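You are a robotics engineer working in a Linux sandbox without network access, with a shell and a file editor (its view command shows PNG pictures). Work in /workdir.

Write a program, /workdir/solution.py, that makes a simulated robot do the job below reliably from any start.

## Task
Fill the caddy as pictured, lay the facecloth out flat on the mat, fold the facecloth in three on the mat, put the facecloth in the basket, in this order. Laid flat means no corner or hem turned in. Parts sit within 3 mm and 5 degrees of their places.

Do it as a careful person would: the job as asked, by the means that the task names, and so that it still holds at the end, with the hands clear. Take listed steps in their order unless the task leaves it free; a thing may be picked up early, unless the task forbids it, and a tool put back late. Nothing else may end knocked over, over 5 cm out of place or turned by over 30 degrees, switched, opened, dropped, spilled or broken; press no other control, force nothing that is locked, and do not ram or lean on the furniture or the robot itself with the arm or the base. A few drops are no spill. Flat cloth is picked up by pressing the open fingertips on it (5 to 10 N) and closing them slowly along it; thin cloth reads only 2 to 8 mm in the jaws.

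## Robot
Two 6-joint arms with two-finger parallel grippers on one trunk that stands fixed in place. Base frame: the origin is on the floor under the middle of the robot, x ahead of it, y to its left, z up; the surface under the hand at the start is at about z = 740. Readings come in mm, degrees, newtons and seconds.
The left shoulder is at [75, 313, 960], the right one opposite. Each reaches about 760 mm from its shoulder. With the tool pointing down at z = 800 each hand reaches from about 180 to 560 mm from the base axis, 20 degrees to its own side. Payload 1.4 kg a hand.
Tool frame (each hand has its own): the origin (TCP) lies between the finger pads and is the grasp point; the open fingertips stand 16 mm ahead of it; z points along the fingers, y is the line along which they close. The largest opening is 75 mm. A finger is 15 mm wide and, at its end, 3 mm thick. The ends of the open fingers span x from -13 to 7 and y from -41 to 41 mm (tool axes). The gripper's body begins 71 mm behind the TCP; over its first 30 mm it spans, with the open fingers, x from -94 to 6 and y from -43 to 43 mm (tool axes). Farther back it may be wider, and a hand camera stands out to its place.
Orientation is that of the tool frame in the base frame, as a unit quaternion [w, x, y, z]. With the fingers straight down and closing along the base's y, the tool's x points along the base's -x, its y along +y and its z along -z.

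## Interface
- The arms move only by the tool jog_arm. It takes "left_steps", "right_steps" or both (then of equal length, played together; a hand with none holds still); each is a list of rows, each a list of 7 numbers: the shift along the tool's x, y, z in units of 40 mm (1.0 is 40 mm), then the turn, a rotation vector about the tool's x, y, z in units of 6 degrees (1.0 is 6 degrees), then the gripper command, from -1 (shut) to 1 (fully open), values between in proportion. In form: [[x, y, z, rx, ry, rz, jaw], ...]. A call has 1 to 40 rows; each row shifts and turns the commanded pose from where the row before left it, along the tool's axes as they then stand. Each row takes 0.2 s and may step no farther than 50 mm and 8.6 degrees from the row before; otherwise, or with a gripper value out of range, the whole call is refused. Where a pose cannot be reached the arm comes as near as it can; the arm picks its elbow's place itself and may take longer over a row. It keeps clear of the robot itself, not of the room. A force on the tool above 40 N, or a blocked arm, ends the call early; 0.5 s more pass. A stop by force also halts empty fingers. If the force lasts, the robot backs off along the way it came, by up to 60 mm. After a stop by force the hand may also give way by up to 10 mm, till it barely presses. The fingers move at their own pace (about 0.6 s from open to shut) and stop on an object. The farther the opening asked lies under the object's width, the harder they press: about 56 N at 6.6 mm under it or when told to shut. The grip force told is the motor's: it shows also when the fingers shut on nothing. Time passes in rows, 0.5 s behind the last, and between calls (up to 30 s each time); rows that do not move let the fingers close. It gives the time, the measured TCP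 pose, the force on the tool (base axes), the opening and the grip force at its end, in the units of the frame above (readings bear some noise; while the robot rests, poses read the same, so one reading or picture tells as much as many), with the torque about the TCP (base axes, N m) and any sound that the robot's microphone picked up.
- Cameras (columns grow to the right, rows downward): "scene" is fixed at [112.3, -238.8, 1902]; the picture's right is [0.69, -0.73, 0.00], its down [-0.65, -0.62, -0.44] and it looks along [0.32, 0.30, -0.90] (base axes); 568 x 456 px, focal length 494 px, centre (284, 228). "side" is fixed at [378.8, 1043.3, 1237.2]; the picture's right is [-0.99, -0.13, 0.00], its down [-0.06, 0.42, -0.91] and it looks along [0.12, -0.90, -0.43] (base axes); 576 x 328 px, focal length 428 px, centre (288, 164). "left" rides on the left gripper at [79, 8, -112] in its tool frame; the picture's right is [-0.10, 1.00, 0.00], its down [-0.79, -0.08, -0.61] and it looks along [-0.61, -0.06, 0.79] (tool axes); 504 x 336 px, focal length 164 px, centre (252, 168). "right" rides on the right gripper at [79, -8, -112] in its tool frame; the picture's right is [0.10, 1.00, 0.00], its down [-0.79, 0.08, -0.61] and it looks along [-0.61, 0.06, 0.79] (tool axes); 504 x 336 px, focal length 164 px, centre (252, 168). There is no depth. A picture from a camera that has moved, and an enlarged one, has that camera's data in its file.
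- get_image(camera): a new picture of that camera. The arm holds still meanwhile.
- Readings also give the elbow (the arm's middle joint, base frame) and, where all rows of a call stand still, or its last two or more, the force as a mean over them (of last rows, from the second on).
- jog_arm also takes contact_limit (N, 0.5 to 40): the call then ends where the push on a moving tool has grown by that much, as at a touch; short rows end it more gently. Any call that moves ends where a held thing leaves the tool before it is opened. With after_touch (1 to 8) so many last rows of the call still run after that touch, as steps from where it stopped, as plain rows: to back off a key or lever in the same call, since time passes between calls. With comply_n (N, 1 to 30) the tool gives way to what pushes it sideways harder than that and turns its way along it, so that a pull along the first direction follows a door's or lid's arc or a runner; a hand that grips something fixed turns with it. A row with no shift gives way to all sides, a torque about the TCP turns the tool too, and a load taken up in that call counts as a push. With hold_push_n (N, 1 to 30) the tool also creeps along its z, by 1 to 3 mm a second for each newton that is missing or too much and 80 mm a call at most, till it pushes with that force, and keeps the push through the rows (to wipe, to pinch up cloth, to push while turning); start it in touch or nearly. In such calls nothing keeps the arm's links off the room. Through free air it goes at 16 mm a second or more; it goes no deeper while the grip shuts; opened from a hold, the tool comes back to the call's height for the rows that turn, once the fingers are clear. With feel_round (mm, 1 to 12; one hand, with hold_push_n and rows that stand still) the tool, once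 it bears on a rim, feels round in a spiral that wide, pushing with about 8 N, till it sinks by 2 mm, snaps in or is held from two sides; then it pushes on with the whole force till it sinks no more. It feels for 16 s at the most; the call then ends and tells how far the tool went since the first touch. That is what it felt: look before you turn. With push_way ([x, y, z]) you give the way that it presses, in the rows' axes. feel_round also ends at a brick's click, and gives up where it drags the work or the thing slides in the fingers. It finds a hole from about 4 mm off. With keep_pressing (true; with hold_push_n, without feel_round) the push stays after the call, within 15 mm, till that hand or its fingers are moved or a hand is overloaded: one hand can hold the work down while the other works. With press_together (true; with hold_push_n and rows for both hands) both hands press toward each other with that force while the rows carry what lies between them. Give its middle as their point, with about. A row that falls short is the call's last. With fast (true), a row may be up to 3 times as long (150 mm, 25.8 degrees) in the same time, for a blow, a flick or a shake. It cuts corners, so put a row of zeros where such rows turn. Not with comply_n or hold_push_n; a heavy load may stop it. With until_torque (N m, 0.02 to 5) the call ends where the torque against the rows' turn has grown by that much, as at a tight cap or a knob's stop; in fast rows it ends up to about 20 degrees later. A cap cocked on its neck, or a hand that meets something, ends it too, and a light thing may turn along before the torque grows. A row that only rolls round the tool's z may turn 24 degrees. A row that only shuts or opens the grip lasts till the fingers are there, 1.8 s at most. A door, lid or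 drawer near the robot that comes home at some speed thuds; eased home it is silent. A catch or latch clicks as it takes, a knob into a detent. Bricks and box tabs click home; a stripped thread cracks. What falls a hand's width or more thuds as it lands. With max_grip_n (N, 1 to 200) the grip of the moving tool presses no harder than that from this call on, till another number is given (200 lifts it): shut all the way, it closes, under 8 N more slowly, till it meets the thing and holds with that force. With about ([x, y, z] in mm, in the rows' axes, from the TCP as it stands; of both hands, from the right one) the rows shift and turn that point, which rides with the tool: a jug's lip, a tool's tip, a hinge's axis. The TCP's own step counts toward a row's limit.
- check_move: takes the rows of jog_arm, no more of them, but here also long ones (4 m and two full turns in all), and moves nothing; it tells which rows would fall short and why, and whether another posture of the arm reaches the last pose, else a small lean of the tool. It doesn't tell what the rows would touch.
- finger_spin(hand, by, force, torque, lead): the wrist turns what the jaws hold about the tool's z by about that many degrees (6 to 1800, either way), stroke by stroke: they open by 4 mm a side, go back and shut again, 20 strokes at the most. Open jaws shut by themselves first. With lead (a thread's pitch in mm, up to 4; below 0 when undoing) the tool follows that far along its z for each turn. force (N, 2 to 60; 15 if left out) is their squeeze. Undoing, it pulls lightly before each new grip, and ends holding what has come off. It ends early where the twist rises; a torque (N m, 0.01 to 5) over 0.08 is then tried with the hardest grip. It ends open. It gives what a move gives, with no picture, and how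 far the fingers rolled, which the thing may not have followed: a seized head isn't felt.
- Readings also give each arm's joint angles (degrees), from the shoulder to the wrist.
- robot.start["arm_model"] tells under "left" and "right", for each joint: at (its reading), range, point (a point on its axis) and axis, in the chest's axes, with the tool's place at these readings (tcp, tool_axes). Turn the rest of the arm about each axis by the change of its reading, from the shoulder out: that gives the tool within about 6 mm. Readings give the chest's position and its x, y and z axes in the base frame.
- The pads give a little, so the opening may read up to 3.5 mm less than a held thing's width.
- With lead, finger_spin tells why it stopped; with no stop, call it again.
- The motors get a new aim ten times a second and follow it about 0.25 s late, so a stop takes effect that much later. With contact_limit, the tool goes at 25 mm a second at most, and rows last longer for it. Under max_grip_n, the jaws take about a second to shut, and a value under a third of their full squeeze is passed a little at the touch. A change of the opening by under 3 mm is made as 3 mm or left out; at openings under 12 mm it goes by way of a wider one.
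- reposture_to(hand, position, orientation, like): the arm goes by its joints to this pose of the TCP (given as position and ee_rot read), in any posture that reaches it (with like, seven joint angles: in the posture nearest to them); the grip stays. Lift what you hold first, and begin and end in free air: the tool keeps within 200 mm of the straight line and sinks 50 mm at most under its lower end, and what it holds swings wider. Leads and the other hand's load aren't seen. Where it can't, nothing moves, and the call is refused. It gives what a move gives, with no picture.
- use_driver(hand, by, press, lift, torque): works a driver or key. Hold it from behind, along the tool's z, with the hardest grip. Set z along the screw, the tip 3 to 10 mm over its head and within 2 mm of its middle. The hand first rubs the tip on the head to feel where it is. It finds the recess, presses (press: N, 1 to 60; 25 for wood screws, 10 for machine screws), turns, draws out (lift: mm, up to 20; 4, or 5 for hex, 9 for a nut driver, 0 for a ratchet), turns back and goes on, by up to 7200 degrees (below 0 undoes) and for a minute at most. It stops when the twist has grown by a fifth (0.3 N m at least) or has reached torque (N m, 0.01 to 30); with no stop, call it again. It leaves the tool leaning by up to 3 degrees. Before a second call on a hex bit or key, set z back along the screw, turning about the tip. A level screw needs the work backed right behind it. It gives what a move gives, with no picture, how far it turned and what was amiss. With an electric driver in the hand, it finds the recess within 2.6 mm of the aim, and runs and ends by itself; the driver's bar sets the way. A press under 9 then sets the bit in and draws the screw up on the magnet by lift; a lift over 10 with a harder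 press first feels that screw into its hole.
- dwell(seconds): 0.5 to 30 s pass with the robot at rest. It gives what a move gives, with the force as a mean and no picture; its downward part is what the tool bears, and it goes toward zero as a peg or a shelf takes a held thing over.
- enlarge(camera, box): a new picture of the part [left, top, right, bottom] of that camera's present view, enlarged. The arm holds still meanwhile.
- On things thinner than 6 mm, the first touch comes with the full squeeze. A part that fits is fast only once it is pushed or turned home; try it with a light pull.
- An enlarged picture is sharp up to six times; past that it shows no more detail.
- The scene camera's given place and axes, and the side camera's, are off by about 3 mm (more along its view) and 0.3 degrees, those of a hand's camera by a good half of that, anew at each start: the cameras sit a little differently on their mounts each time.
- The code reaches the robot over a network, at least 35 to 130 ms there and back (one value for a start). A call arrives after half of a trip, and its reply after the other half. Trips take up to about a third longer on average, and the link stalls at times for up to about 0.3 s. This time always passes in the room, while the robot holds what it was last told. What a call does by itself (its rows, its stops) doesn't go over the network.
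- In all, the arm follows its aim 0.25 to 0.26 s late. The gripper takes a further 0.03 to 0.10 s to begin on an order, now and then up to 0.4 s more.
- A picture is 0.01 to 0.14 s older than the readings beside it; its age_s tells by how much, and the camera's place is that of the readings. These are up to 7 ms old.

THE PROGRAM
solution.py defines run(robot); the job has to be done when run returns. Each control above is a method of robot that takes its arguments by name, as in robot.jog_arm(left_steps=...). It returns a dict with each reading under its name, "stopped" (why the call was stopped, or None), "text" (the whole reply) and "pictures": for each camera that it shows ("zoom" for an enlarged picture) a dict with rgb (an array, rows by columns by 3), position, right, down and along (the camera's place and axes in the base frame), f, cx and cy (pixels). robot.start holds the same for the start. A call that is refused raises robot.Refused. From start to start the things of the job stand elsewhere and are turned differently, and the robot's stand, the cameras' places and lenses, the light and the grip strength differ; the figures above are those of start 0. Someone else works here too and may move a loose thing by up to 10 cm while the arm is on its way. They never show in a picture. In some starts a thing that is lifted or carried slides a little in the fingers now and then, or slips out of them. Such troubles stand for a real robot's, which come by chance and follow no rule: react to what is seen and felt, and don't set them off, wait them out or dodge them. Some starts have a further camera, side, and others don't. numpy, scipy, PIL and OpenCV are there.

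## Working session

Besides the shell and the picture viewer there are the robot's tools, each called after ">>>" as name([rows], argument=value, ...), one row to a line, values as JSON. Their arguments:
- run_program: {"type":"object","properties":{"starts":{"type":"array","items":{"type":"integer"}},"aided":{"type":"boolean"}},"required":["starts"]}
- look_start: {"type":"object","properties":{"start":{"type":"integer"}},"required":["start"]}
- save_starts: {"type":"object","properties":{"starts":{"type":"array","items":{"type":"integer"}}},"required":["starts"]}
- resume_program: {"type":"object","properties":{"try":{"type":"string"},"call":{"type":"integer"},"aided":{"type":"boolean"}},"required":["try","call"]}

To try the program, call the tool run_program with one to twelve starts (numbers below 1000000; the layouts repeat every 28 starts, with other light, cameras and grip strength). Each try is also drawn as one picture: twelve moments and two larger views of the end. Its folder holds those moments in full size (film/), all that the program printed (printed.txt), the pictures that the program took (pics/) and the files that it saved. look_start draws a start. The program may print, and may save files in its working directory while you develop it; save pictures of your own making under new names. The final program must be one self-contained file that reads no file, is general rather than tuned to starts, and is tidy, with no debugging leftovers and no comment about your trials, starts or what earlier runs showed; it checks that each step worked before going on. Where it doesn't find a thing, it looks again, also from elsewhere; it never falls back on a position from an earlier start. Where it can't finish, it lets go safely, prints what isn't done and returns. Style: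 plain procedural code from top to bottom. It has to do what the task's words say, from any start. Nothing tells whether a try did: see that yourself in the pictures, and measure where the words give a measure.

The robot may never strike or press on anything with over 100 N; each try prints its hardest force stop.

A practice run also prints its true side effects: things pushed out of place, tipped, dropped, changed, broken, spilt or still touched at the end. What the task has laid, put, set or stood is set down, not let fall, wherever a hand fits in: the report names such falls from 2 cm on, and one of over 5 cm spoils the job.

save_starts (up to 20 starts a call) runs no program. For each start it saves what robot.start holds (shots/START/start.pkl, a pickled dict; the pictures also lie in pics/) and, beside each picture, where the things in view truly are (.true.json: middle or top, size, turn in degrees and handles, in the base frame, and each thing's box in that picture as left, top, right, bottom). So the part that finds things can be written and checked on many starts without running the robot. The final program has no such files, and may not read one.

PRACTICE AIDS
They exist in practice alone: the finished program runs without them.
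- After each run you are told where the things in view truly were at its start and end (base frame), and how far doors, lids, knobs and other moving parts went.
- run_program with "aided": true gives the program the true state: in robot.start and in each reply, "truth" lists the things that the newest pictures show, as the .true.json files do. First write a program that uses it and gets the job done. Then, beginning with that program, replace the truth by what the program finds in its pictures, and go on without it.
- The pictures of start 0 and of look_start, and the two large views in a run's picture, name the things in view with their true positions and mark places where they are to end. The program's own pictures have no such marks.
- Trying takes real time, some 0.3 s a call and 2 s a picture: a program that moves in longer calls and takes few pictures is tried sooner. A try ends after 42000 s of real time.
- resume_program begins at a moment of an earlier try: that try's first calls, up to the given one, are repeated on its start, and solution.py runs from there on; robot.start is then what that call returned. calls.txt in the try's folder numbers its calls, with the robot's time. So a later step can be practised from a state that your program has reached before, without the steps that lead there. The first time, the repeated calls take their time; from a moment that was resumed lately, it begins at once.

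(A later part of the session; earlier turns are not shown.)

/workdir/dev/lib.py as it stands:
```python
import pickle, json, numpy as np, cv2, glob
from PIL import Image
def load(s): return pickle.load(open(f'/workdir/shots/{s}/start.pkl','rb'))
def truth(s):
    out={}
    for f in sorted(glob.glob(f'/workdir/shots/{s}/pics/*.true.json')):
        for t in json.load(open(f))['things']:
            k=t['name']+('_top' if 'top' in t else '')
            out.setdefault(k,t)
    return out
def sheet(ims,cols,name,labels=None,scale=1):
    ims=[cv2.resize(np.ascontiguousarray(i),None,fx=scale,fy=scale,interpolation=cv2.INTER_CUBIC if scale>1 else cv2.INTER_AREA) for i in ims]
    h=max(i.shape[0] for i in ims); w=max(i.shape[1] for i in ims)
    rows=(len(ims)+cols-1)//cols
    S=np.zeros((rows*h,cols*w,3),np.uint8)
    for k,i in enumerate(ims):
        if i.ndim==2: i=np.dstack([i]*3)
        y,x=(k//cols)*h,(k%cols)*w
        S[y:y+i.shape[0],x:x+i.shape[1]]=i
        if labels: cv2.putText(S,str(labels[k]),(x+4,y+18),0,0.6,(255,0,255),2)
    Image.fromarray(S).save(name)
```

```bash
cd /workdir; ls -R runs/003_start0; cut -c1-400 runs/003_start0/printed.txt | head -30; cat runs/003_start0/calls.txt; python3 -c "
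import sys; sys.path.insert(0,'dev')
from lib import *
fs=sorted(glob.glob('runs/003_start0/pics/*zoom*.png'))
ims=[np.array(Image.open(f).convert('RGB')) for f in fs]; print([i.shape for i in ims])
sheet(ims,3,'v/a.png')
"
```

```text
runs/003_start0:
calls.txt
film
film.png
pics
printed.txt
solution.py

runs/003_start0/film:
00_0s.png
01_0s.png
02_0s.png
03_0s.png
04_0s.png
05_0s.png
06_1s.png
07_1s.png
08_1s.png
09_1s.png
10_1s.png
11_1s.png

runs/003_start0/pics:
000_left.json
000_left.png
000_right.json
000_right.png
000_scene.json
000_scene.png
000_side.json
000_side.png
001_zoom.json
001_zoom.png
002_zoom.json
002_zoom.png
003_zoom.json
003_zoom.png
004_zoom.json
004_zoom.png
005_zoom.json
005_zoom.png
006_zoom.json
006_zoom.png
/workdir/runs/003_start0 ['.link', 'solution.py', 'printed.txt', 'pics'] True 3.13.15 (main, Aug  5 2026, 12:25:43) [GCC 15.3.0]
['Refused', 'start']
[{'name': 'orange shampoo bottle', 'centre': [450.0, 361.0, 778.0], 'size': [28.0, 28.0, 77.0], 'yaw': -56.0, 'tilt': 0, 'foot_top_z': [740.0, 817.0]}, {'name': 'white lotion bottle', 'centre': [350.0, 526.0, 778.0], 'size': [28.0, 28.0, 77.0], 'yaw': -179.0, 'tilt': 0, 'foot_top_z': [740.0, 817.0]}, {'name': 'pink soap pack', 'centre': [414.0, 277.0, 764.0], 'size': [18.0, 50.0, 48.0], 'yaw': -91
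2.68 times; it has an f, cx and cy of its own
{'position': array([ 112.3, -238.8, 1902. ]), 'right': array([ 0.6872, -0.7264,  0.    ]), 'down': array([-0.6518, -0.6166, -0.4416]), 'along': array([ 0.3208,  0.3035, -0.8972]), 'f': 1324.3, 'cx': 207.6, 'cy': 611.6, 'age_s': 0.114, 'rgb': (456, 568, 3)}
{'position': array([ 112.3, -238.8, 1902. ]), 'right': array([ 0.6872, -0.7264,  0.    ]), 'down': array([-0.6518, -0.6166, -0.4416]), 'along': array([ 0.3208,  0.3035, -0.8972]), 'f': 2251.4, 'cx': 575.8, 'cy': 401.3, 'age_s': 0.134, 'rgb': (456, 568, 3)}
clock: 1.2
left_position: [226.5, 497.7, 964.1]
left_ee_rot: [-0.015, -0.001, 1.0, 0.002]
left_wrist_force: [0.5, 0.5, 0.1]
left_mean force: [0.36, -0.18, 0.42]
left_wrist_torque: [0.0, -0.01, -0.02]
left_grip_width: 75.0
left_grip_force: 0.1
left_joint angles: [-42.4, 4.7, 0.0, 103.6, 72.7, 91.4, -42.3]
left_elbow: [90.9, 328.1, 1223.0]
right_position: [326.5, -82.3, 963.5]
right_ee_rot: [0.008, -0.001, 1.0, 0.001]
right_wrist_force: [-0.9, -0.3, -0.9]
right_mean force: [0.49, 0.3, 0.14]
right_wrist_torque: [-0.02, 0.01, -0.02]
right_grip_width: 75.0
right_grip_force: 0.0
right_joint angles: [35.3, 23.1, 0.0, 80.3, 75.8, 90.5, 35.1]
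right_elbow: [161.1, -228.9, 1203.0]
left joints allow a turn about the tool's z of: [70.0, -170.0]
chest position: [0.0, 0.0, 959.9]
chest axes: [[1.0, 0.0, 0.0], [0.0, 1.0, 0.0], [0.0, 0.0, 1.0]]
dict_keys(['stopped', 'text', 'clock', 'left_position', 'left_ee_rot', 'left_wrist_force', 'left_mean force', 'left_wrist_torque', 'left_grip_width', 'left_grip_force', 'left_joint angles', 'left_elbow', 'right_position', 'right_ee_rot', 'right_wrist_force', 'right_mean force', 'right_wrist_torque', 'right_grip_width', 'right_grip_force', 'right_joint angles', 'right_elbow', "left joints allow a t
{'stopped': None, 'text': 'left hand would fall short: row 1, 2 (row 1: joint 4 at its end (1 is at the shoulder); short by 211.0 mm and 0.0 degrees; no clear posture reaches the last pose from here)', 'left hand would fall short': 'row 1, 2 (row 1: joint 4 at its end (1 is at the shoulder); short by 211.0 mm and 0.0 degrees; no clear posture reaches the last pose from here)', 'truth': [{'name': '
1 0.1 s enlarge
2 0.1 s enlarge
3 0.2 s enlarge
4 0.2 s enlarge
5 0.3 s enlarge
6 0.4 s enlarge
7 1.2 s jog_arm
8 1.2 s check_move
[(456, 568, 3), (456, 568, 3), (456, 568, 3), (328, 576, 3), (328, 576, 3), (336, 504, 3)]
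```

View /workdir/v/a.png

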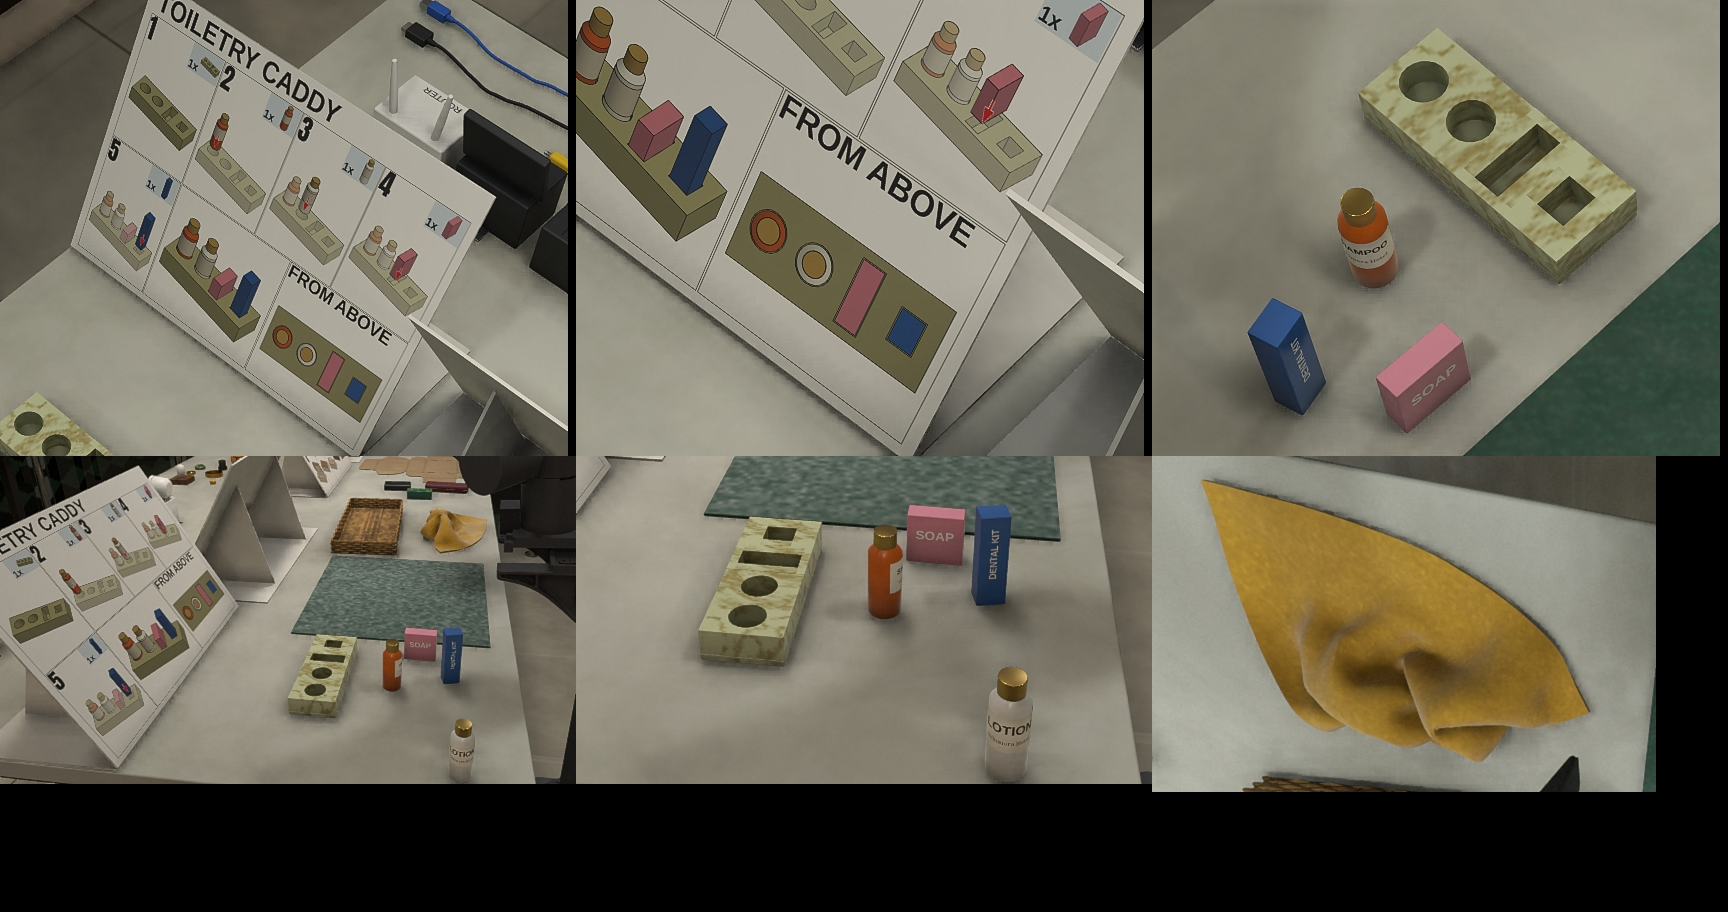

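```bash
cd /workdir; cat >> dev/lib.py <<'E'
def proj(c,p):
    d=np.asarray(p,float)-c['position']; z=d@c['along']
    return np.stack([c['cx']+c['f']*(d@c['right'])/z, c['cy']+c['f']*(d@c['down'])/z],-1)
def ortho(c,x0,x1,y0,y1,z,res=1.0):
    xs=np.arange(x1,x0,-res); ys=np.arange(y1,y0,-res)
    X,Y=np.meshgrid(xs,ys,indexing='ij')
    uv=proj(c,np.stack([X,Y,np.full_like(X,z)],-1)).astype(np.float32)-0.5
    return cv2.remap(np.ascontiguousarray(c['rgb']),uv[...,0],uv[...,1],cv2.INTER_CUBIC)
def loadpic(f):
    c={k:(np.array(v) if isinstance(v,list) else v) for k,v in json.load(open(f[:-4]+'.json')).items()}
    c['rgb']=np.array(Image.open(f).convert('RGB')); return c
E
python3 -c "
import sys; sys.path.insert(0,'dev')
from lib import *
ims=[];im2=[]
for s in range(28):
    d=load(s); T=truth(s); m=T['mat_top']['top']; c=T['facecloth']['centre']
    ims.append(ortho(d['pictures']['right'],c[0]-150,c[0]+150,c[1]-170,c[1]+170,750,1.3))
    im2.append(ortho(d['pictures']['scene'],m[0]+150,m[0]+550,m[1]+100,m[1]+600,800,2))
    print(s,T['facecloth']['lies_open'],T['facecloth']['top_z'],(np.array(T['facecloth']['own_corners'])-[c[0],c[1],740]).astype(int).tolist(), truth(s+28)['facecloth']['own_corners']==T['facecloth']['own_corners'] if s<12 else '')
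sheet(ims,7,'v/a.png',range(28))
sheet(im2,7,'v/b.png',range(28))
"
```

```text
0 0.37 803.0 [[21, 0, 3], [-19, -88, 3], [-106, -106, 6], [11, 140, 3]] True
1 0.29 803.0 [[13, -4, 3], [-9, -96, 3], [-56, -122, 6], [-31, 127, 3]] True
2 0.32 803.0 [[18, -2, 3], [-2, -94, 3], [-83, -112, 6], [-21, 129, 3]] True
3 0.29 802.0 [[5, 5, 3], [19, -98, 4], [22, -130, 3], [-74, 117, 3]] True
4 0.23 806.0 [[3, 8, 2], [27, -94, 7], [52, -42, 57], [-68, 112, 3]] True
5 0.25 800.0 [[11, -4, 3], [-8, -96, 11], [-61, -33, 48], [-33, 121, 3]] True
6 0.29 804.0 [[10, 4, 2], [0, -96, 3], [-7, -132, 4], [-46, 129, 3]] True
7 0.27 803.0 [[5, 3, 2], [13, -95, 3], [-13, -128, 4], [-56, 119, 3]] True
8 0.29 803.0 [[15, -2, 3], [-21, -90, 4], [-86, -107, 4], [-17, 121, 3]] True
9 0.23 804.0 [[19, 5, 3], [-2, -83, 9], [39, -30, 62], [-37, 125, 3]] False
10 0.32 809.0 [[23, 13, 3], [30, -92, 15], [-97, -113, 9], [0, 133, 3]] True
11 0.32 802.0 [[26, 12, 3], [19, -85, 4], [-63, -130, 29], [-14, 134, 3]] True
12 0.28 808.0 [[10, -2, 2], [-43, -91, 5], [-81, -100, 3], [28, 132, 3]] 
13 0.3 800.0 [[15, 2, 2], [17, -95, 3], [16, -130, 3], [-68, 119, 3]] 
14 0.27 806.0 [[18, -2, 3], [-4, -94, 4], [30, -18, 61], [-9, 133, 3]] 
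15 0.36 803.0 [[22, 2, 3], [-2, -91, 3], [-75, -125, 6], [-14, 137, 3]] 
16 0.3 805.0 [[15, -3, 2], [-18, -95, 3], [-60, -122, 7], [-17, 134, 3]] 
17 0.35 801.0 [[23, 8, 3], [26, -93, 12], [-103, -104, 5], [-3, 131, 3]] 
18 0.29 803.0 [[14, -3, 3], [-22, -92, 3], [-80, -111, 6], [-13, 128, 3]] 
19 0.34 801.0 [[26, 6, 3], [27, -94, 13], [-105, -100, 4], [0, 130, 3]] 
20 0.31 802.0 [[14, 0, 3], [-9, -93, 3], [-79, -114, 6], [-16, 134, 4]] 
21 0.3 799.0 [[10, 3, 2], [28, -96, 3], [30, -129, 3], [-81, 111, 3]] 
22 0.28 805.0 [[9, 7, 2], [18, -97, 3], [15, -131, 3], [-60, 122, 3]] 
23 0.29 806.0 [[13, 2, 2], [15, -96, 3], [5, -133, 4], [-57, 121, 3]] 
24 0.28 803.0 [[20, 14, 3], [19, -92, 11], [-69, -127, 20], [-5, 133, 3]] 
25 0.32 805.0 [[16, -1, 3], [-13, -93, 4], [-87, -108, 14], [-12, 135, 3]] 
26 0.32 802.0 [[28, 11, 3], [12, -83, 4], [-49, -134, 33], [-27, 132, 3]] 
27 0.3 801.0 [[15, -4, 2], [-23, -94, 6], [-68, -119, 4], [-10, 138, 3]] 
```

View /workdir/v/a.png

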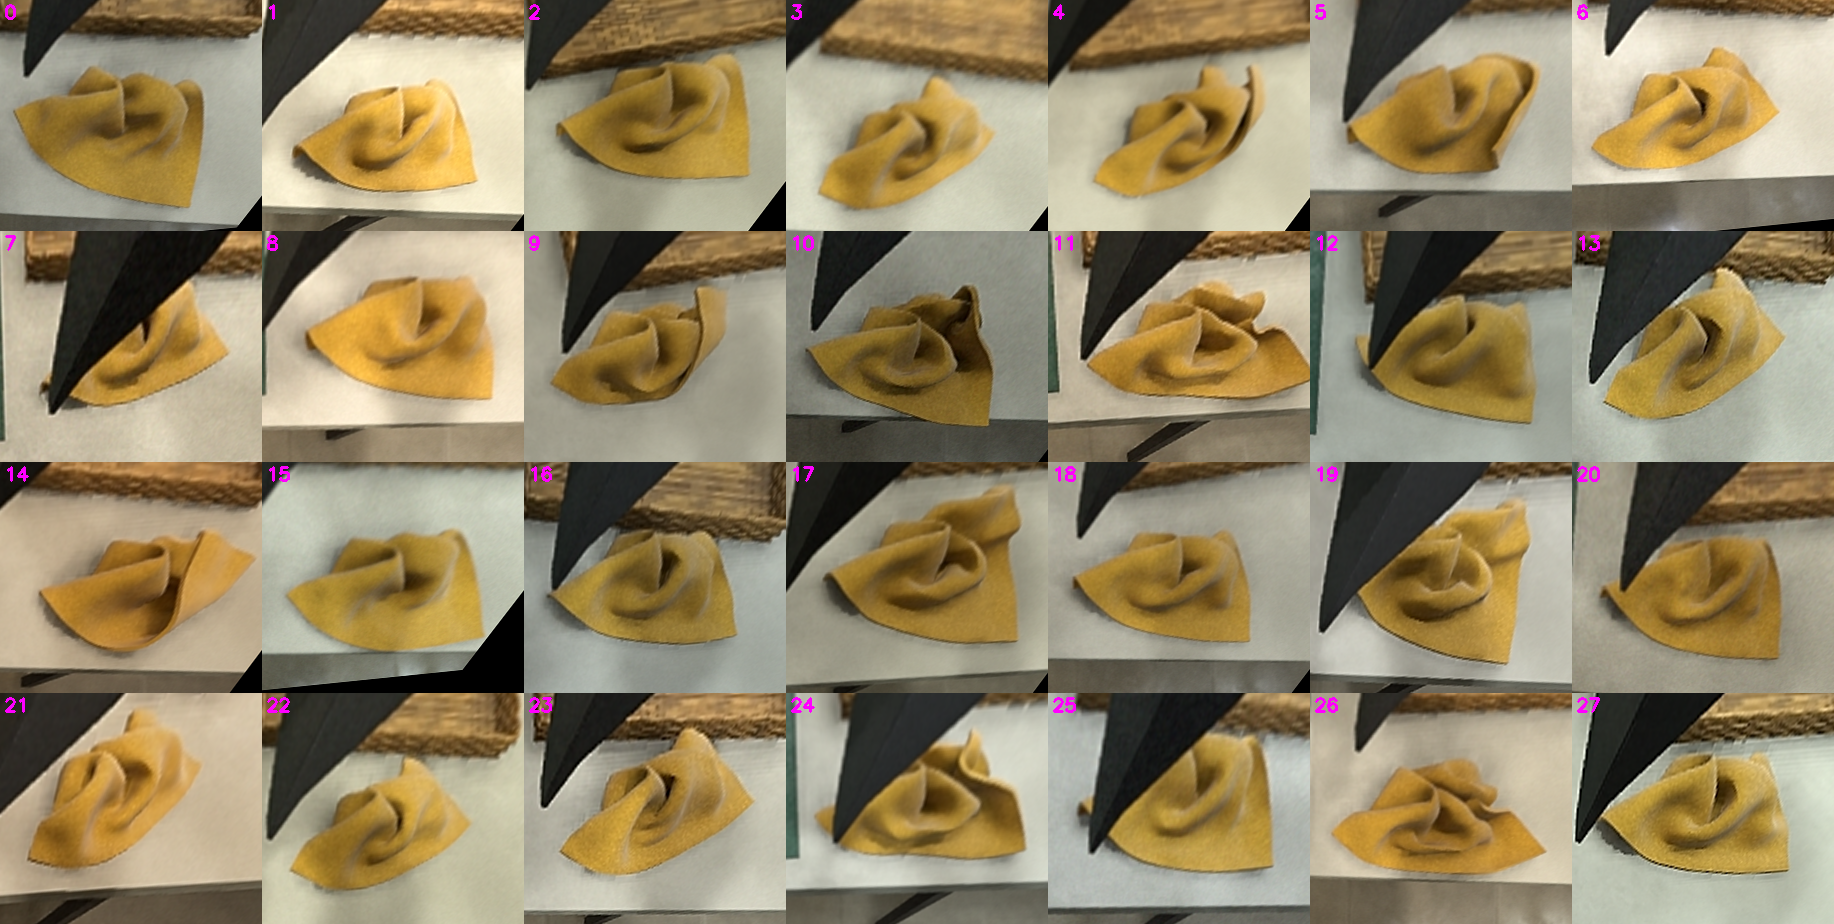

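View /workdir/v/b.png

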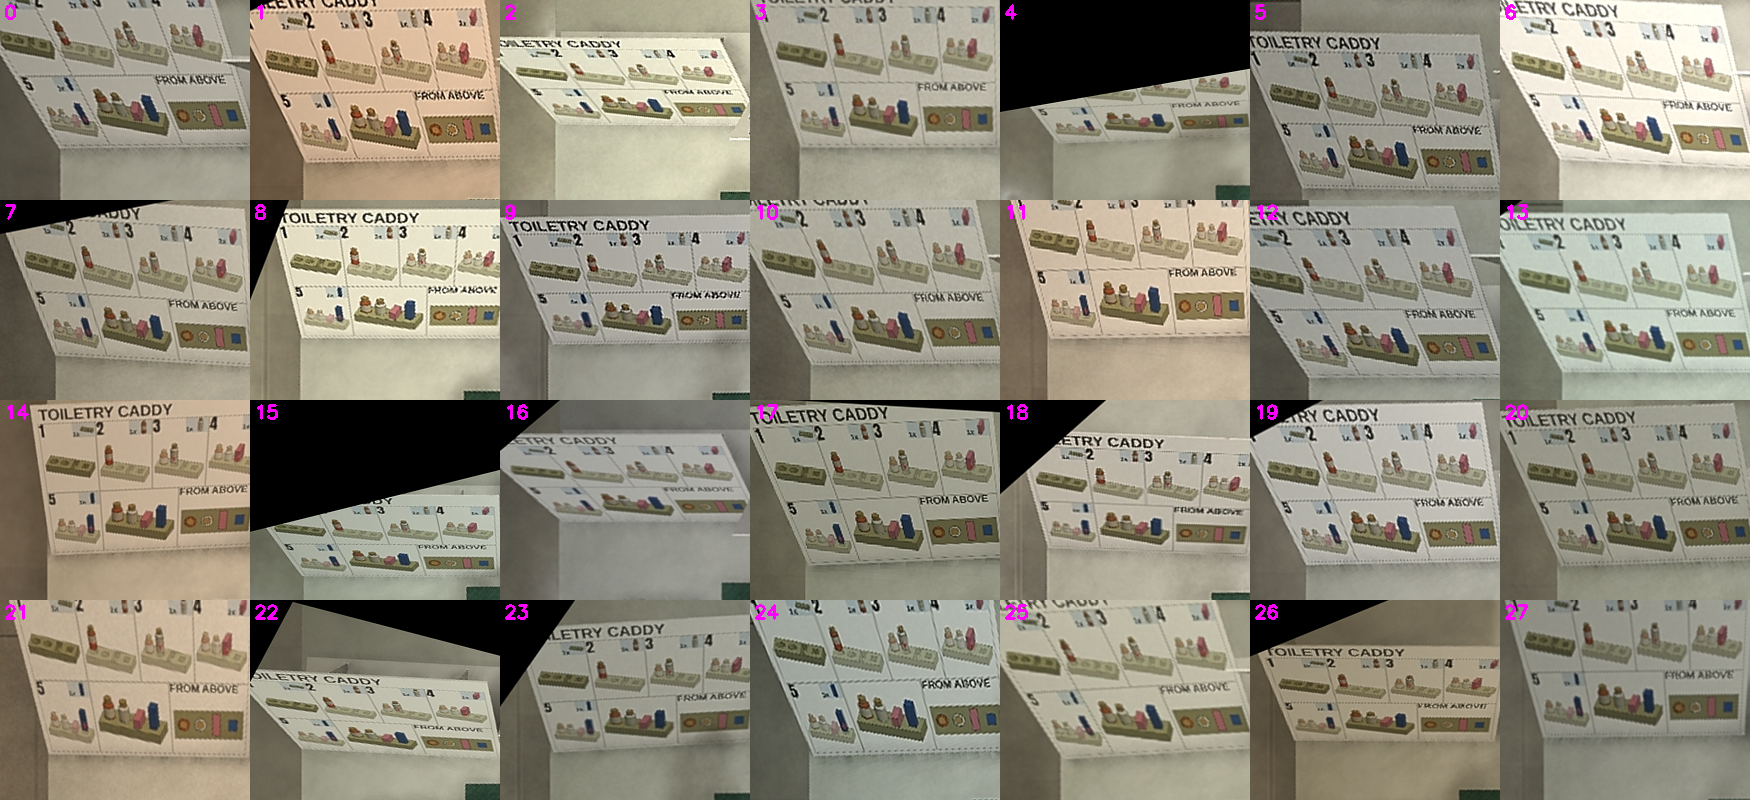

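```bash
cd /workdir
cat > dev/kin.py <<'E'
import numpy as np
from scipy.spatial.transform import Rotation as Rot
J=[0,1,3,4,5,6]
def rv(v): return Rot.from_rotvec(v).as_matrix()
def fk(m,q,full=False):
    R=np.eye(3); t=np.zeros(3); ax=[];pt=[]
    for k,j in enumerate(J):
        a=np.array(m['axis'][j]); a=a/np.linalg.norm(a); p=np.array(m['point'][j])+[0,0,960]
        ax.append(R@a); pt.append(R@p+t)
        Q=rv(a*np.radians(q[k]-m['at'][j])); t=t+R@(p-Q@p); R=R@Q
    P=R@(np.array(m['tcp'])+[0,0,960])+t; O=R@np.array(m['tool_axes']).T
    return (P,O,np.array(ax),np.array(pt)) if full else (P,O)
def ik(m,P,O,q0=None):
    rg=np.array(m['range'])[J]
    q=np.array(m['at'])[J] if q0 is None else np.array(q0,float)
    for i in range(60):
        p,o,ax,pt=fk(m,q,True)
        e=np.r_[P-p,200*Rot.from_matrix(O@o.T).as_rotvec()]
        if np.linalg.norm(e)<0.05: break
        A=np.r_[np.cross(ax,p-pt).T,200*ax.T]
        d=np.degrees(np.linalg.solve(A.T@A+100*np.eye(6),A.T@e))
        q=np.clip(q+d*min(1,20/np.abs(d).max()),rg[:,0],rg[:,1])
    return q,np.linalg.norm(e)
DOWN=np.diag([-1.,1,-1])
def ori(yaw,pitch=0,roll=0):
    return rv([0,0,np.radians(yaw)])@rv([0,-np.radians(pitch),0])@rv([np.radians(roll),0,0])@DOWN
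E
python3 -c "
import sys; sys.path.insert(0,'dev')
from lib import *; from kin import *
np.set_printoptions(precision=1,suppress=True)
d=load(0); m=d['arm_model']['left']
print(np.array(m['tool_axes']), Rot.from_quat(np.roll(d['left_ee_rot'],-1)).as_matrix())
d2=load(2); print(fk(m,np.array(d2['left_joint angles'])[J])[0],d2['left_position'])
for z in (760,830,950,1100,1200):
  for yaw in (0,60,90,110):
    out=[]
    for pitch in (0,15,30,45,60,75,90):
        ok=[x for x in range(100,860,10) if ik(m,np.array([x,300,z]),ori(yaw,pitch),[0,20,80,60,90,0])[1]<1]
        out.append((ok[0],ok[-1]) if ok else None)
    print(z,yaw,out)
"
```

```text
[[-1. -0.  0.]
 [-0.  1.  0.]
 [-0.  0. -1.]] [[-1. -0. -0.]
 [-0.  1.  0.]
 [ 0.  0. -1.]]
[321.2  88.3 964.6] [321.3, 88.1, 964.7]
760 0 [(120, 550), (180, 610), (250, 670), (310, 730), (380, 780), (520, 800), (640, 810)]
760 60 [(130, 570), (170, 600), (180, 630), (170, 660), (230, 680), (310, 700), (530, 710)]
760 90 [(150, 590), (160, 590), (160, 590), (290, 570), (520, 540), None, None]
760 110 [(160, 600), (150, 580), (530, 550), None, None, None, None]
830 0 [(100, 540), (100, 600), (140, 670), (270, 730), (350, 780), (440, 810), (610, 830)]
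830 60 [(100, 560), (100, 590), (110, 620), (170, 650), (230, 680), (310, 710), (490, 730)]
830 90 [(100, 580), (100, 580), (160, 570), (290, 560), (520, 520), None, None]
830 110 [(100, 590), (100, 570), (530, 530), None, None, None, None]
950 0 [(100, 470), (100, 560), (100, 630), (130, 700), (220, 760), (280, 800), (400, 830)]
950 60 [(100, 490), (120, 540), (150, 580), (180, 610), (230, 650), (310, 690), (420, 730)]
950 90 [(120, 510), (140, 510), (180, 500), (290, 460), None, None, None]
950 110 [(140, 530), (160, 480), None, None, None, None, None]
1100 0 [None, None, (180, 520), (130, 600), (100, 680), (130, 750), (240, 800)]
1100 60 [None, None, None, (330, 480), (330, 560), (350, 620), (420, 700)]
1100 90 [None, None, None, None, None, None, None]
1100 110 [None, None, None, None, None, None, None]
1200 0 [None, None, None, (230, 480), (140, 590), (100, 680), (100, 750)]
1200 60 [None, None, None, None, None, (120, 520), (420, 650)]
1200 90 [None, None, None, None, None, None, None]
1200 110 [None, None, None, None, None, None, None]
```

```bash
cd /workdir; cat > dev/base0.py <<'E'
import numpy as np, time
from kin import *
np.set_printoptions(precision=1,suppress=True,linewidth=200)
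S={}
def pose(h):
    r=S['r']; return np.array(r[h+'_position']),Rot.from_quat(np.roll(r[h+'_ee_rot'],-1)).as_matrix()
def init(robot):
    S['robot']=robot; S['r']=robot.start
    S['cmd']={h:pose(h) for h in('left','right')}; S['jaw']={h:robot.start[h+'_grip_width']/37.5-1 if robot.start[h+'_grip_force']<3 else -1 for h in('left','right')}
def rows(P0,R0,P1,R1,jaw,n):
    w=Rot.from_matrix(R0.T@R1).as_rotvec()/n; out=[]; R=R0
    for i in range(n):
        out.append([*(R.T@(P1-P0)/n/40),*(np.degrees(w)/6),jaw]); R=R@rv(w)
    return [[float(v) for v in r] for r in out]
def go(T,step=40,still=0,n=None,**kw):
    N=1
    for h,(P,R,j) in T.items():
        P0,R0=S['cmd'][h]
        N=max(N,int(np.ceil(np.linalg.norm(np.array(P)-P0)/step)),int(np.ceil(np.degrees(Rot.from_matrix(R0.T@R).magnitude())/8)))
    if n: N=n
    a={}
    for h,(P,R,j) in T.items():
        if j is None: j=S['jaw'][h]
        a[h+'_steps']=rows(*S['cmd'][h],np.array(P,float),R,j,N)+[[0,0,0,0,0,0,j]]*still
        S['cmd'][h]=(np.array(P,float),R); S['jaw'][h]=j
    S['r']=S['robot'].jog_arm(**a,**kw)
    return S['r']
def show(h,tag=''):
    r=S['r']; P,R=pose(h); Pc,Rc=S['cmd'][h]
    print(tag,h,r['clock'],'P',P,'err',P-Pc,np.degrees(Rot.from_matrix(R@Rc.T).as_rotvec()),'F',r[h+'_wrist_force'],'w',r[h+'_grip_width'],r[h+'_grip_force'],r['stopped'] or '')
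def tr(name,r=None):
    for t in (r or S['r']).get('truth',[]):
        if name in t['name']: return t
E
cat > solution.py <<'E'
import sys; sys.path.insert(0,'/workdir/dev')
from base0 import *
def run(robot):
    init(robot); h='right'
    for k in range(2):
        for P in ([400,-60,900],[500,-60,900],[400,-60,900],[400,-60,830],[400,-60,900]):
            go({h:(P,ori(20,15),1)}); show(h)
    for k in range(3):
        go({h:(P,ori(20,15),1)}); show(h,'still')
    for k in range(6):
        P=np.array(P)+[0,1,0]; go({h:(P,ori(20,15),1)}); show(h,'y+1')
    for k in range(6):
        P=np.array(P)-[0,1,0]; go({h:(P,ori(20,15),1)}); show(h,'y-1')
    for k in range(6):
        P=np.array(P)-[0,0,2]; go({h:(P,ori(20,15),1)}); show(h,'z-2')
    go({h:([450,0,790],ori(20,15),1)}); show(h)
    r=go({h:([450,0,730],ori(20,15),1)},step=5,contact_limit=5); show(h); print(r['text'])
    go({h:([450,0,730],ori(20,15),1)}); show(h,'still')
    go({h:([450,0,780],ori(20,15),1)}); show(h,'up50')
    r=robot.get_image(camera='right')
    r=robot.get_image(camera='scene')
    r=robot.get_image(camera='side')
    print(r['text'])
E
```

```text
(no output)
```

>>> run_program(starts=[0])

```text
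start 0: the program ran to its end; ended at 32 s after 38 calls; force stops 0; side effects: none; picture: runs/004_start0/film.png
truly, at the start (base frame, mm): orange shampoo bottle middle [450.0, 361.0, 778.0], turned -56.0 degrees; white lotion bottle middle [350.0, 526.0, 778.0], turned -179.0 degrees; pink soap pack middle [414.0, 277.0, 764.0], turned -91.0 degrees; blue dental kit middle [365.0, 333.0, 782.0], turned -75.0 degrees; facecloth middle [386.0, -306.0, 758.0], its own corners [[407.0, -306.0, 743.0], [367.0, -394.0, 743.0], [280.0, -412.0, 746.0], [397.0, -166.0, 743.0]], 37% lying open; mat top [470.0, 60.0, 744.0], turned -90.0 degrees; basket top [580.0, -305.0, 744.0], turned -87.0 degrees; basket middle [580.0, -305.0, 756.0], turned -87.0 degrees; onyx caddy middle [550.0, 360.0, 754.0], turned -90.0 degrees
truly, at the end (base frame, mm): orange shampoo bottle middle [450.0, 361.0, 778.0], turned -56.0 degrees; white lotion bottle middle [350.0, 526.0, 778.0], turned -179.0 degrees; pink soap pack middle [414.0, 277.0, 764.0], turned -91.0 degrees; blue dental kit middle [365.0, 333.0, 782.0], turned -75.0 degrees; facecloth middle [386.0, -306.0, 758.0], its own corners [[407.0, -306.0, 743.0], [367.0, -394.0, 743.0], [280.0, -412.0, 746.0], [397.0, -166.0, 743.0]], 37% lying open; mat top [470.0, 60.0, 744.0], turned -90.0 degrees; basket top [580.0, -305.0, 744.0], turned -87.0 degrees; basket middle [580.0, -305.0, 756.0], turned -87.0 degrees; wiring chart middle [811.0, -80.0, 873.0], turned 90.0 degrees; onyx caddy middle [550.0, 360.0, 754.0], turned -90.0 degrees
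5. ] [0.2 0.7 0.3] F [1.7, 1.4, -0.8] w 75.0 0.1 
y-1 right 20.6 P [399.7 -55.6 895. ] err [-0.3  2.4 -5. ] [0.2 0.7 0.3] F [1.0, 0.9, 0.2] w 75.0 0.0 
y-1 right 21.3 P [400.5 -56.7 895.2] err [ 0.5  2.3 -4.8] [0.3 0.6 0. ] F [2.8, 2.7, 0.9] w 75.0 0.1 
y-1 right 22.1 P [400.2 -56.3 895.3] err [ 0.2  3.7 -4.7] [0.3 0.6 0.1] F [1.9, 2.4, -1.3] w 75.0 0.1 
z-2 right 22.8 P [399.4 -57.4 893.9] err [-0.6  2.6 -4.1] [0.2 0.8 0. ] F [3.6, 2.1, -1.0] w 75.0 0.2 
z-2 right 23.6 P [398.3 -57.4 892.9] err [-1.7  2.6 -3.1] [-0.   1.   0.1] F [2.7, 2.9, 0.4] w 75.0 0.0 
z-2 right 24.4 P [397.4 -58.2 890.4] err [-2.6  1.8 -3.6] [-0.1  1.1  0.1] F [2.8, 1.8, 0.9] w 75.0 0.1 
z-2 right 25.1 P [397.6 -58.5 888.7] err [-2.4  1.5 -3.3] [-0.   1.   0.1] F [1.8, 1.2, 1.0] w 75.0 0.0 
z-2 right 25.9 P [397.6 -58.2 888.2] err [-2.4  1.8 -1.8] [-0.   1.   0.1] F [1.9, -0.2, 0.9] w 75.0 0.1 
z-2 right 26.6 P [398.7 -57.1 887.9] err [-1.3  2.9 -0.1] [0.2 0.7 0.1] F [1.5, 1.4, 1.3] w 75.0 0.0 
 right 28.0 P [446.8  -3.2 793.8] err [-3.2 -3.2  3.8] [0.4 0.4 0.3] F [-7.4, -6.1, 0.9] w 75.0 0.0 
 right 30.3 P [452.6   1.9 766.2] err [ 2.6  1.9 36.2] [ 1.  -0.4  0.2] F [-1.1, -0.6, 0.3] w 75.0 0.0 stopped in row 9 (right hand): the force on the tool changed by as much as was asked; the commanded pose now lies on the row's line, as far along as the tool got
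clock: 30.3
left_position: [226.7, 497.6, 964.2]
left_ee_rot: [-0.015, -0.001, 1.0, 0.002]
left_wrist_force: [0.1, 0.3, -0.4]
left_wrist_torque: [-0.02, 0.01, -0.01]
left_grip_width: 75.0
left_grip_force: 0.1
left_joint angles: [-42.4, 4.7, 0.0, 103.6, 72.7, 91.4, -42.3]
left_elbow: [90.9, 328.1, 1223.0]
right_position: [452.6, 1.9, 766.2]
right_ee_rot: [0.133, -0.173, 0.975, 0.031]
right_wrist_force: [-1.1, -0.6, 0.3]
right_wrist_torque: [0.03, 0.04, 0.03]
right_grip_width: 75.0
right_grip_force: 0.0
right_joint angles: [37.4, 56.3, 0.0, 70.0, 38.5, 93.8, 16.8]
right_elbow: [250.0, -155.0, 1106.0]
right joints allow a turn about the tool's z of: [100.0, -140.0]
chest position: [0.0, 0.0, 959.9]
chest axes: [[1.0, 0.0, 0.0], [0.0, 1.0, 0.0], [0.0, 0.0, 1.0]]
stopped in row 9 (right hand): the force on the tool changed by as much as was asked; the commanded pose now lies on the row's line, as far along as the tool got
still right 31.1 P [452.6   1.9 766.2] err [ 2.6  1.9 36.2] [ 1.  -0.4  0.2] F [0.2, -1.2, 0.7] w 75.0 0.0 
up50 right 32.0 P [450.2  -1.3 801.8] err [ 0.2 -1.3 21.8] [0.3 0.6 0.1] F [-2.1, -0.6, -1.9] w 75.0 0.1 
taken
```

```bash
cd /workdir; cat $(ls -d runs/* | tail -1)/printed.txt
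```

```text
 right 1.4 P [399.4 -58.4 906.3] err [-0.6  1.6  6.3] [ 1.  -0.4 -0.2] F [-1.0, -0.5, 1.4] w 75.0 0.0 
 right 2.5 P [499.5 -57.6 901. ] err [-0.5  2.4  1. ] [ 0.1 -0.7 -0.3] F [-10.0, -5.7, -2.9] w 75.0 0.1 
 right 3.7 P [397.1 -61.2 895.7] err [-2.9 -1.2 -4.3] [-0.1  1.2  0.2] F [5.4, 3.7, -0.1] w 75.0 0.1 
 right 4.7 P [401.5 -58.8 838.9] err [1.5 1.2 8.9] [ 0.9 -0.4  0.1] F [0.9, 1.2, 1.7] w 75.0 0.0 
 right 5.6 P [399.1 -59.9 893.2] err [-0.9  0.1 -6.8] [0.1 0.9 0.2] F [1.5, -0.7, -1.9] w 75.0 0.0 
 right 6.4 P [399.3 -60.  893.1] err [-0.7  0.  -6.9] [0.1 0.9 0.2] F [-0.4, -0.1, -1.9] w 75.0 0.1 
 right 7.5 P [500.5 -59.7 901. ] err [0.5 0.3 1. ] [ 0.1 -0.7 -0.4] F [-10.3, -5.4, -3.6] w 75.0 0.1 
 right 8.7 P [400.  -61.  896.2] err [ 0.  -1.  -3.8] [-0.1  1.1  0.2] F [5.8, 3.3, 0.4] w 75.0 0.0 
 right 9.6 P [402.1 -58.1 837.6] err [2.1 1.9 7.6] [ 0.9 -0.2  0.2] F [1.4, 1.0, 1.6] w 75.0 0.2 
 right 10.6 P [399.2 -59.  891.7] err [-0.8  1.  -8.3] [0.  1.1 0.4] F [-2.6, -2.4, -1.4] w 75.0 0.0 
still right 11.3 P [399.3 -58.7 891.9] err [-0.7  1.3 -8.1] [0.  1.  0.4] F [0.1, -0.3, -1.0] w 75.0 0.0 
still right 12.1 P [399.3 -58.7 892. ] err [-0.7  1.3 -8. ] [0.  1.  0.4] F [-0.4, -0.1, -2.0] w 75.0 0.1 
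still right 12.9 P [399.3 -58.6 892.1] err [-0.7  1.4 -7.9] [0.  1.  0.4] F [-0.3, -0.4, -1.7] w 75.0 0.0 
y+1 right 13.6 P [399.4 -58.6 892.1] err [-0.6  0.4 -7.9] [0.  1.  0.4] F [-0.1, -0.4, -2.2] w 75.0 0.0 
y+1 right 14.4 P [399.2 -58.  892.6] err [-0.8  0.  -7.4] [0.  1.  0.4] F [-0.5, -0.4, -1.2] w 75.0 0.1 
y+1 right 15.2 P [400.2 -57.2 894.1] err [ 0.2 -0.2 -5.9] [0.2 0.7 0.3] F [-0.9, -1.6, -0.8] w 75.0 0.0 
y+1 right 15.9 P [399.6 -56.2 894. ] err [-0.4 -0.2 -6. ] [0.2 0.7 0.3] F [-2.7, -2.8, -2.1] w 75.0 0.1 
y+1 right 16.7 P [399.9 -55.9 894.4] err [-0.1 -0.9 -5.6] [0.2 0.7 0.4] F [-1.3, -1.8, -0.9] w 75.0 0.1 
y+1 right 17.4 P [399.3 -54.7 894.3] err [-0.7 -0.7 -5.7] [0.2 0.7 0.4] F [-0.8, -1.9, -1.1] w 75.0 0.1 
y-1 right 18.3 P [399.3 -54.9 894.6] err [-0.7  0.1 -5.4] [0.2 0.7 0.3] F [-1.1, -0.8, -1.3] w 75.0 0.1 
y-1 right 19.0 P [399.4 -55.  894.7] err [-0.6  1.  -5.3] [0.2 0.7 0.3] F [0.4, 0.7, -0.4] w 75.0 0.1 
y-1 right 19.8 P [399.7 -55.6 895. ] err [-0.3  1.4 -5. ] [0.2 0.7 0.3] F [1.7, 1.4, -0.8] w 75.0 0.1 
y-1 right 20.6 P [399.7 -55.6 895. ] err [-0.3  2.4 -5. ] [0.2 0.7 0.3] F [1.0, 0.9, 0.2] w 75.0 0.0 
y-1 right 21.3 P [400.5 -56.7 895.2] err [ 0.5  2.3 -4.8] [0.3 0.6 0. ] F [2.8, 2.7, 0.9] w 75.0 0.1 
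y-1 right 22.1 P [400.2 -56.3 895.3] err [ 0.2  3.7 -4.7] [0.3 0.6 0.1] F [1.9, 2.4, -1.3] w 75.0 0.1 
z-2 right 22.8 P [399.4 -57.4 893.9] err [-0.6  2.6 -4.1] [0.2 0.8 0. ] F [3.6, 2.1, -1.0] w 75.0 0.2 
z-2 right 23.6 P [398.3 -57.4 892.9] err [-1.7  2.6 -3.1] [-0.   1.   0.1] F [2.7, 2.9, 0.4] w 75.0 0.0 
z-2 right 24.4 P [397.4 -58.2 890.4] err [-2.6  1.8 -3.6] [-0.1  1.1  0.1] F [2.8, 1.8, 0.9] w 75.0 0.1 
z-2 right 25.1 P [397.6 -58.5 888.7] err [-2.4  1.5 -3.3] [-0.   1.   0.1] F [1.8, 1.2, 1.0] w 75.0 0.0 
z-2 right 25.9 P [397.6 -58.2 888.2] err [-2.4  1.8 -1.8] [-0.   1.   0.1] F [1.9, -0.2, 0.9] w 75.0 0.1 
z-2 right 26.6 P [398.7 -57.1 887.9] err [-1.3  2.9 -0.1] [0.2 0.7 0.1] F [1.5, 1.4, 1.3] w 75.0 0.0 
 right 28.0 P [446.8  -3.2 793.8] err [-3.2 -3.2  3.8] [0.4 0.4 0.3] F [-7.4, -6.1, 0.9] w 75.0 0.0 
 right 30.3 P [452.6   1.9 766.2] err [ 2.6  1.9 36.2] [ 1.  -0.4  0.2] F [-1.1, -0.6, 0.3] w 75.0 0.0 stopped in row 9 (right hand): the force on the tool changed by as much as was asked; the commanded pose now lies on the row's line, as far along as the tool got
clock: 30.3
left_position: [226.7, 497.6, 964.2]
left_ee_rot: [-0.015, -0.001, 1.0, 0.002]
left_wrist_force: [0.1, 0.3, -0.4]
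left_wrist_torque: [-0.02, 0.01, -0.01]
left_grip_width: 75.0
left_grip_force: 0.1
left_joint angles: [-42.4, 4.7, 0.0, 103.6, 72.7, 91.4, -42.3]
left_elbow: [90.9, 328.1, 1223.0]
right_position: [452.6, 1.9, 766.2]
right_ee_rot: [0.133, -0.173, 0.975, 0.031]
right_wrist_force: [-1.1, -0.6, 0.3]
right_wrist_torque: [0.03, 0.04, 0.03]
right_grip_width: 75.0
right_grip_force: 0.0
right_joint angles: [37.4, 56.3, 0.0, 70.0, 38.5, 93.8, 16.8]
right_elbow: [250.0, -155.0, 1106.0]
right joints allow a turn about the tool's z of: [100.0, -140.0]
chest position: [0.0, 0.0, 959.9]
chest axes: [[1.0, 0.0, 0.0], [0.0, 1.0, 0.0], [0.0, 0.0, 1.0]]
stopped in row 9 (right hand): the force on the tool changed by as much as was asked; the commanded pose now lies on the row's line, as far along as the tool got
still right 31.1 P [452.6   1.9 766.2] err [ 2.6  1.9 36.2] [ 1.  -0.4  0.2] F [0.2, -1.2, 0.7] w 75.0 0.0 
up50 right 32.0 P [450.2  -1.3 801.8] err [ 0.2 -1.3 21.8] [0.3 0.6 0.1] F [-2.1, -0.6, -1.9] w 75.0 0.1 
taken
```

```bash
cd /workdir; cat >> dev/base0.py <<'E'
from PIL import Image
import builtins
def print(*a):
    with open('log.txt','a') as f: builtins.print(*a,file=f)
def proj(c,p):
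    d=np.asarray(p,float)-c['position']; z=d@c['along']
    return np.stack([c['cx']+c['f']*(d@c['right'])/z, c['cy']+c['f']*(d@c['down'])/z],-1)
def snap(tag,p,rad,cams=('scene','side')):
    for cam in cams:
        if cam in('left','right'):
            r=S['robot'].get_image(camera=cam); z=r['pictures'][cam]
        else:
            if 'cams' not in S: S['cams']={k:v for k,v in S['robot'].start['pictures'].items()}
            if cam not in S['cams']: S['cams'][cam]=S['robot'].get_image(camera=cam)['pictures'][cam]
            c=S['cams'][cam]; u=proj(c,p); k=c['f']*rad/np.linalg.norm(np.array(p)-c['position'])
            H,W=c['rgb'].shape[:2]
            r=S['robot'].enlarge(camera=cam,box=[int(max(0,u[0]-k)),int(max(0,u[1]-k*.8)),int(min(W,u[0]+k)),int(min(H,u[1]+k*.8))]); z=r['pictures']['zoom']
        S['n']=S.get('n',0)+1
        Image.fromarray(z['rgb']).save(f"s{S['n']:02d}_{tag}.png")
    t=tr('facecloth',r)
    if t: print(tag,t['own_corners'],t['lies_open'],t['top_z'])
    return t
def resync(h,dz=0):
    P,R=pose(h); S['cmd'][h]=(P+[0,0,dz],S['cmd'][h][1])
def pinch(h,xy,R,z0=744,w=40,push=7,tag='p'):
    j=w/37.5-1; tip=R@np.array([-3,0,16])
    P=np.array([xy[0],xy[1],z0])-tip
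    go({h:(P+[0,0,40],R,j)}); show(h,'above')
    go({h:(P+[0,0,10],R,j)}); show(h,'near')
    way=[float(v) for v in R.T@[0,0,-1]]
    S['r']=S['robot'].jog_arm(**{h+'_steps':[[0,0,0,0,0,0,j]]*8},hold_push_n=push,push_way=way); show(h,'pressed'); print(S['r']['text'].split('\n')[-1])
    S['r']=S['robot'].jog_arm(**{h+'_steps':[[0,0,0,0,0,0,float(v)] for v in np.linspace(j,-1,9)[1:]]+[[0,0,0,0,0,0,-1]]*3},hold_push_n=push,push_way=way); show(h,'shut'); print(S['r']['text'].split('\n')[-1])
    S['jaw'][h]=-1
    resync(h,-12)
E
cat > dev/sh.py <<'E'
import sys,os; sys.path.insert(0,'/workdir/dev')
from lib import *
d=sys.argv[1] if len(sys.argv)>1 and sys.argv[1]!='-' else sorted(glob.glob('/workdir/runs/*'))[-1]
cols=int(sys.argv[2]) if len(sys.argv)>2 else 4
sc=float(sys.argv[3]) if len(sys.argv)>3 else 0.7
fs=sorted(glob.glob(d+'/s[0-9]*.png'))
if fs: sheet([np.array(Image.open(f).convert('RGB')) for f in fs],cols,'/workdir/v/a.png',[os.path.basename(f)[:-4] for f in fs],sc)
print(d); os.system(f'cat {d}/log.txt; tail -5 {d}/printed.txt; date')
E
cat > solution.py <<'E'
import sys; sys.path.insert(0,'/workdir/dev')
from base0 import *
def run(robot):
    init(robot); h='right'
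    R=ori(20,15)
    c=np.array([388,-188,743])
    go({h:([388,-188,860],R,0)})
    pinch(h,c,R,743)
    snap('pinch',c,100,('right','side'))
    go({h:([388,-188,830],R,-1)},step=15); show(h)
    snap('up',c,200,('right','side'))
    go({h:([420,-100,1000],ori(20,40),-1)},step=25); show(h)
    snap('up',[420,-100,900],300)
    go({h:([420,0,1150],ori(30,60),-1)},step=25,still=5); show(h)
    snap('up',[420,0,950],350)
    snap('up',[420,0,950],350,('right','left'))
E
```

```text
(no output)
```

>>> run_program(starts=[0], aided=true)

```text
start 0: the program ran to its end; ended at 18 s after 18 calls; force stops 0; side effects: bs towel is still touched; picture: runs/005_start0/film.png
truly, at the start (base frame, mm): orange shampoo bottle middle [450.0, 361.0, 778.0], turned -56.0 degrees; white lotion bottle middle [350.0, 526.0, 778.0], turned -179.0 degrees; pink soap pack middle [414.0, 277.0, 764.0], turned -91.0 degrees; blue dental kit middle [365.0, 333.0, 782.0], turned -75.0 degrees; facecloth middle [386.0, -306.0, 758.0], its own corners [[407.0, -306.0, 743.0], [367.0, -394.0, 743.0], [280.0, -412.0, 746.0], [397.0, -166.0, 743.0]], 37% lying open; mat top [470.0, 60.0, 744.0], turned -90.0 degrees; basket top [580.0, -305.0, 744.0], turned -87.0 degrees; basket middle [580.0, -305.0, 756.0], turned -87.0 degrees; onyx caddy middle [550.0, 360.0, 754.0], turned -90.0 degrees
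truly, at the end (base frame, mm): orange shampoo bottle middle [450.0, 361.0, 778.0], turned -56.0 degrees; white lotion bottle middle [350.0, 526.0, 778.0], turned -179.0 degrees; pink soap pack middle [414.0, 277.0, 764.0], turned -91.0 degrees; blue dental kit middle [365.0, 333.0, 782.0], turned -75.0 degrees; facecloth middle [432.0, 4.0, 942.0], its own corners [[378.0, 55.0, 904.0], [478.0, -29.0, 751.0], [364.0, 66.0, 890.0], [436.0, 9.0, 1137.0]], 16% lying open; mat top [470.0, 60.0, 744.0], turned -90.0 degrees; basket top [580.0, -305.0, 744.0], turned -87.0 degrees; onyx caddy middle [550.0, 360.0, 754.0], turned -90.0 degrees
```

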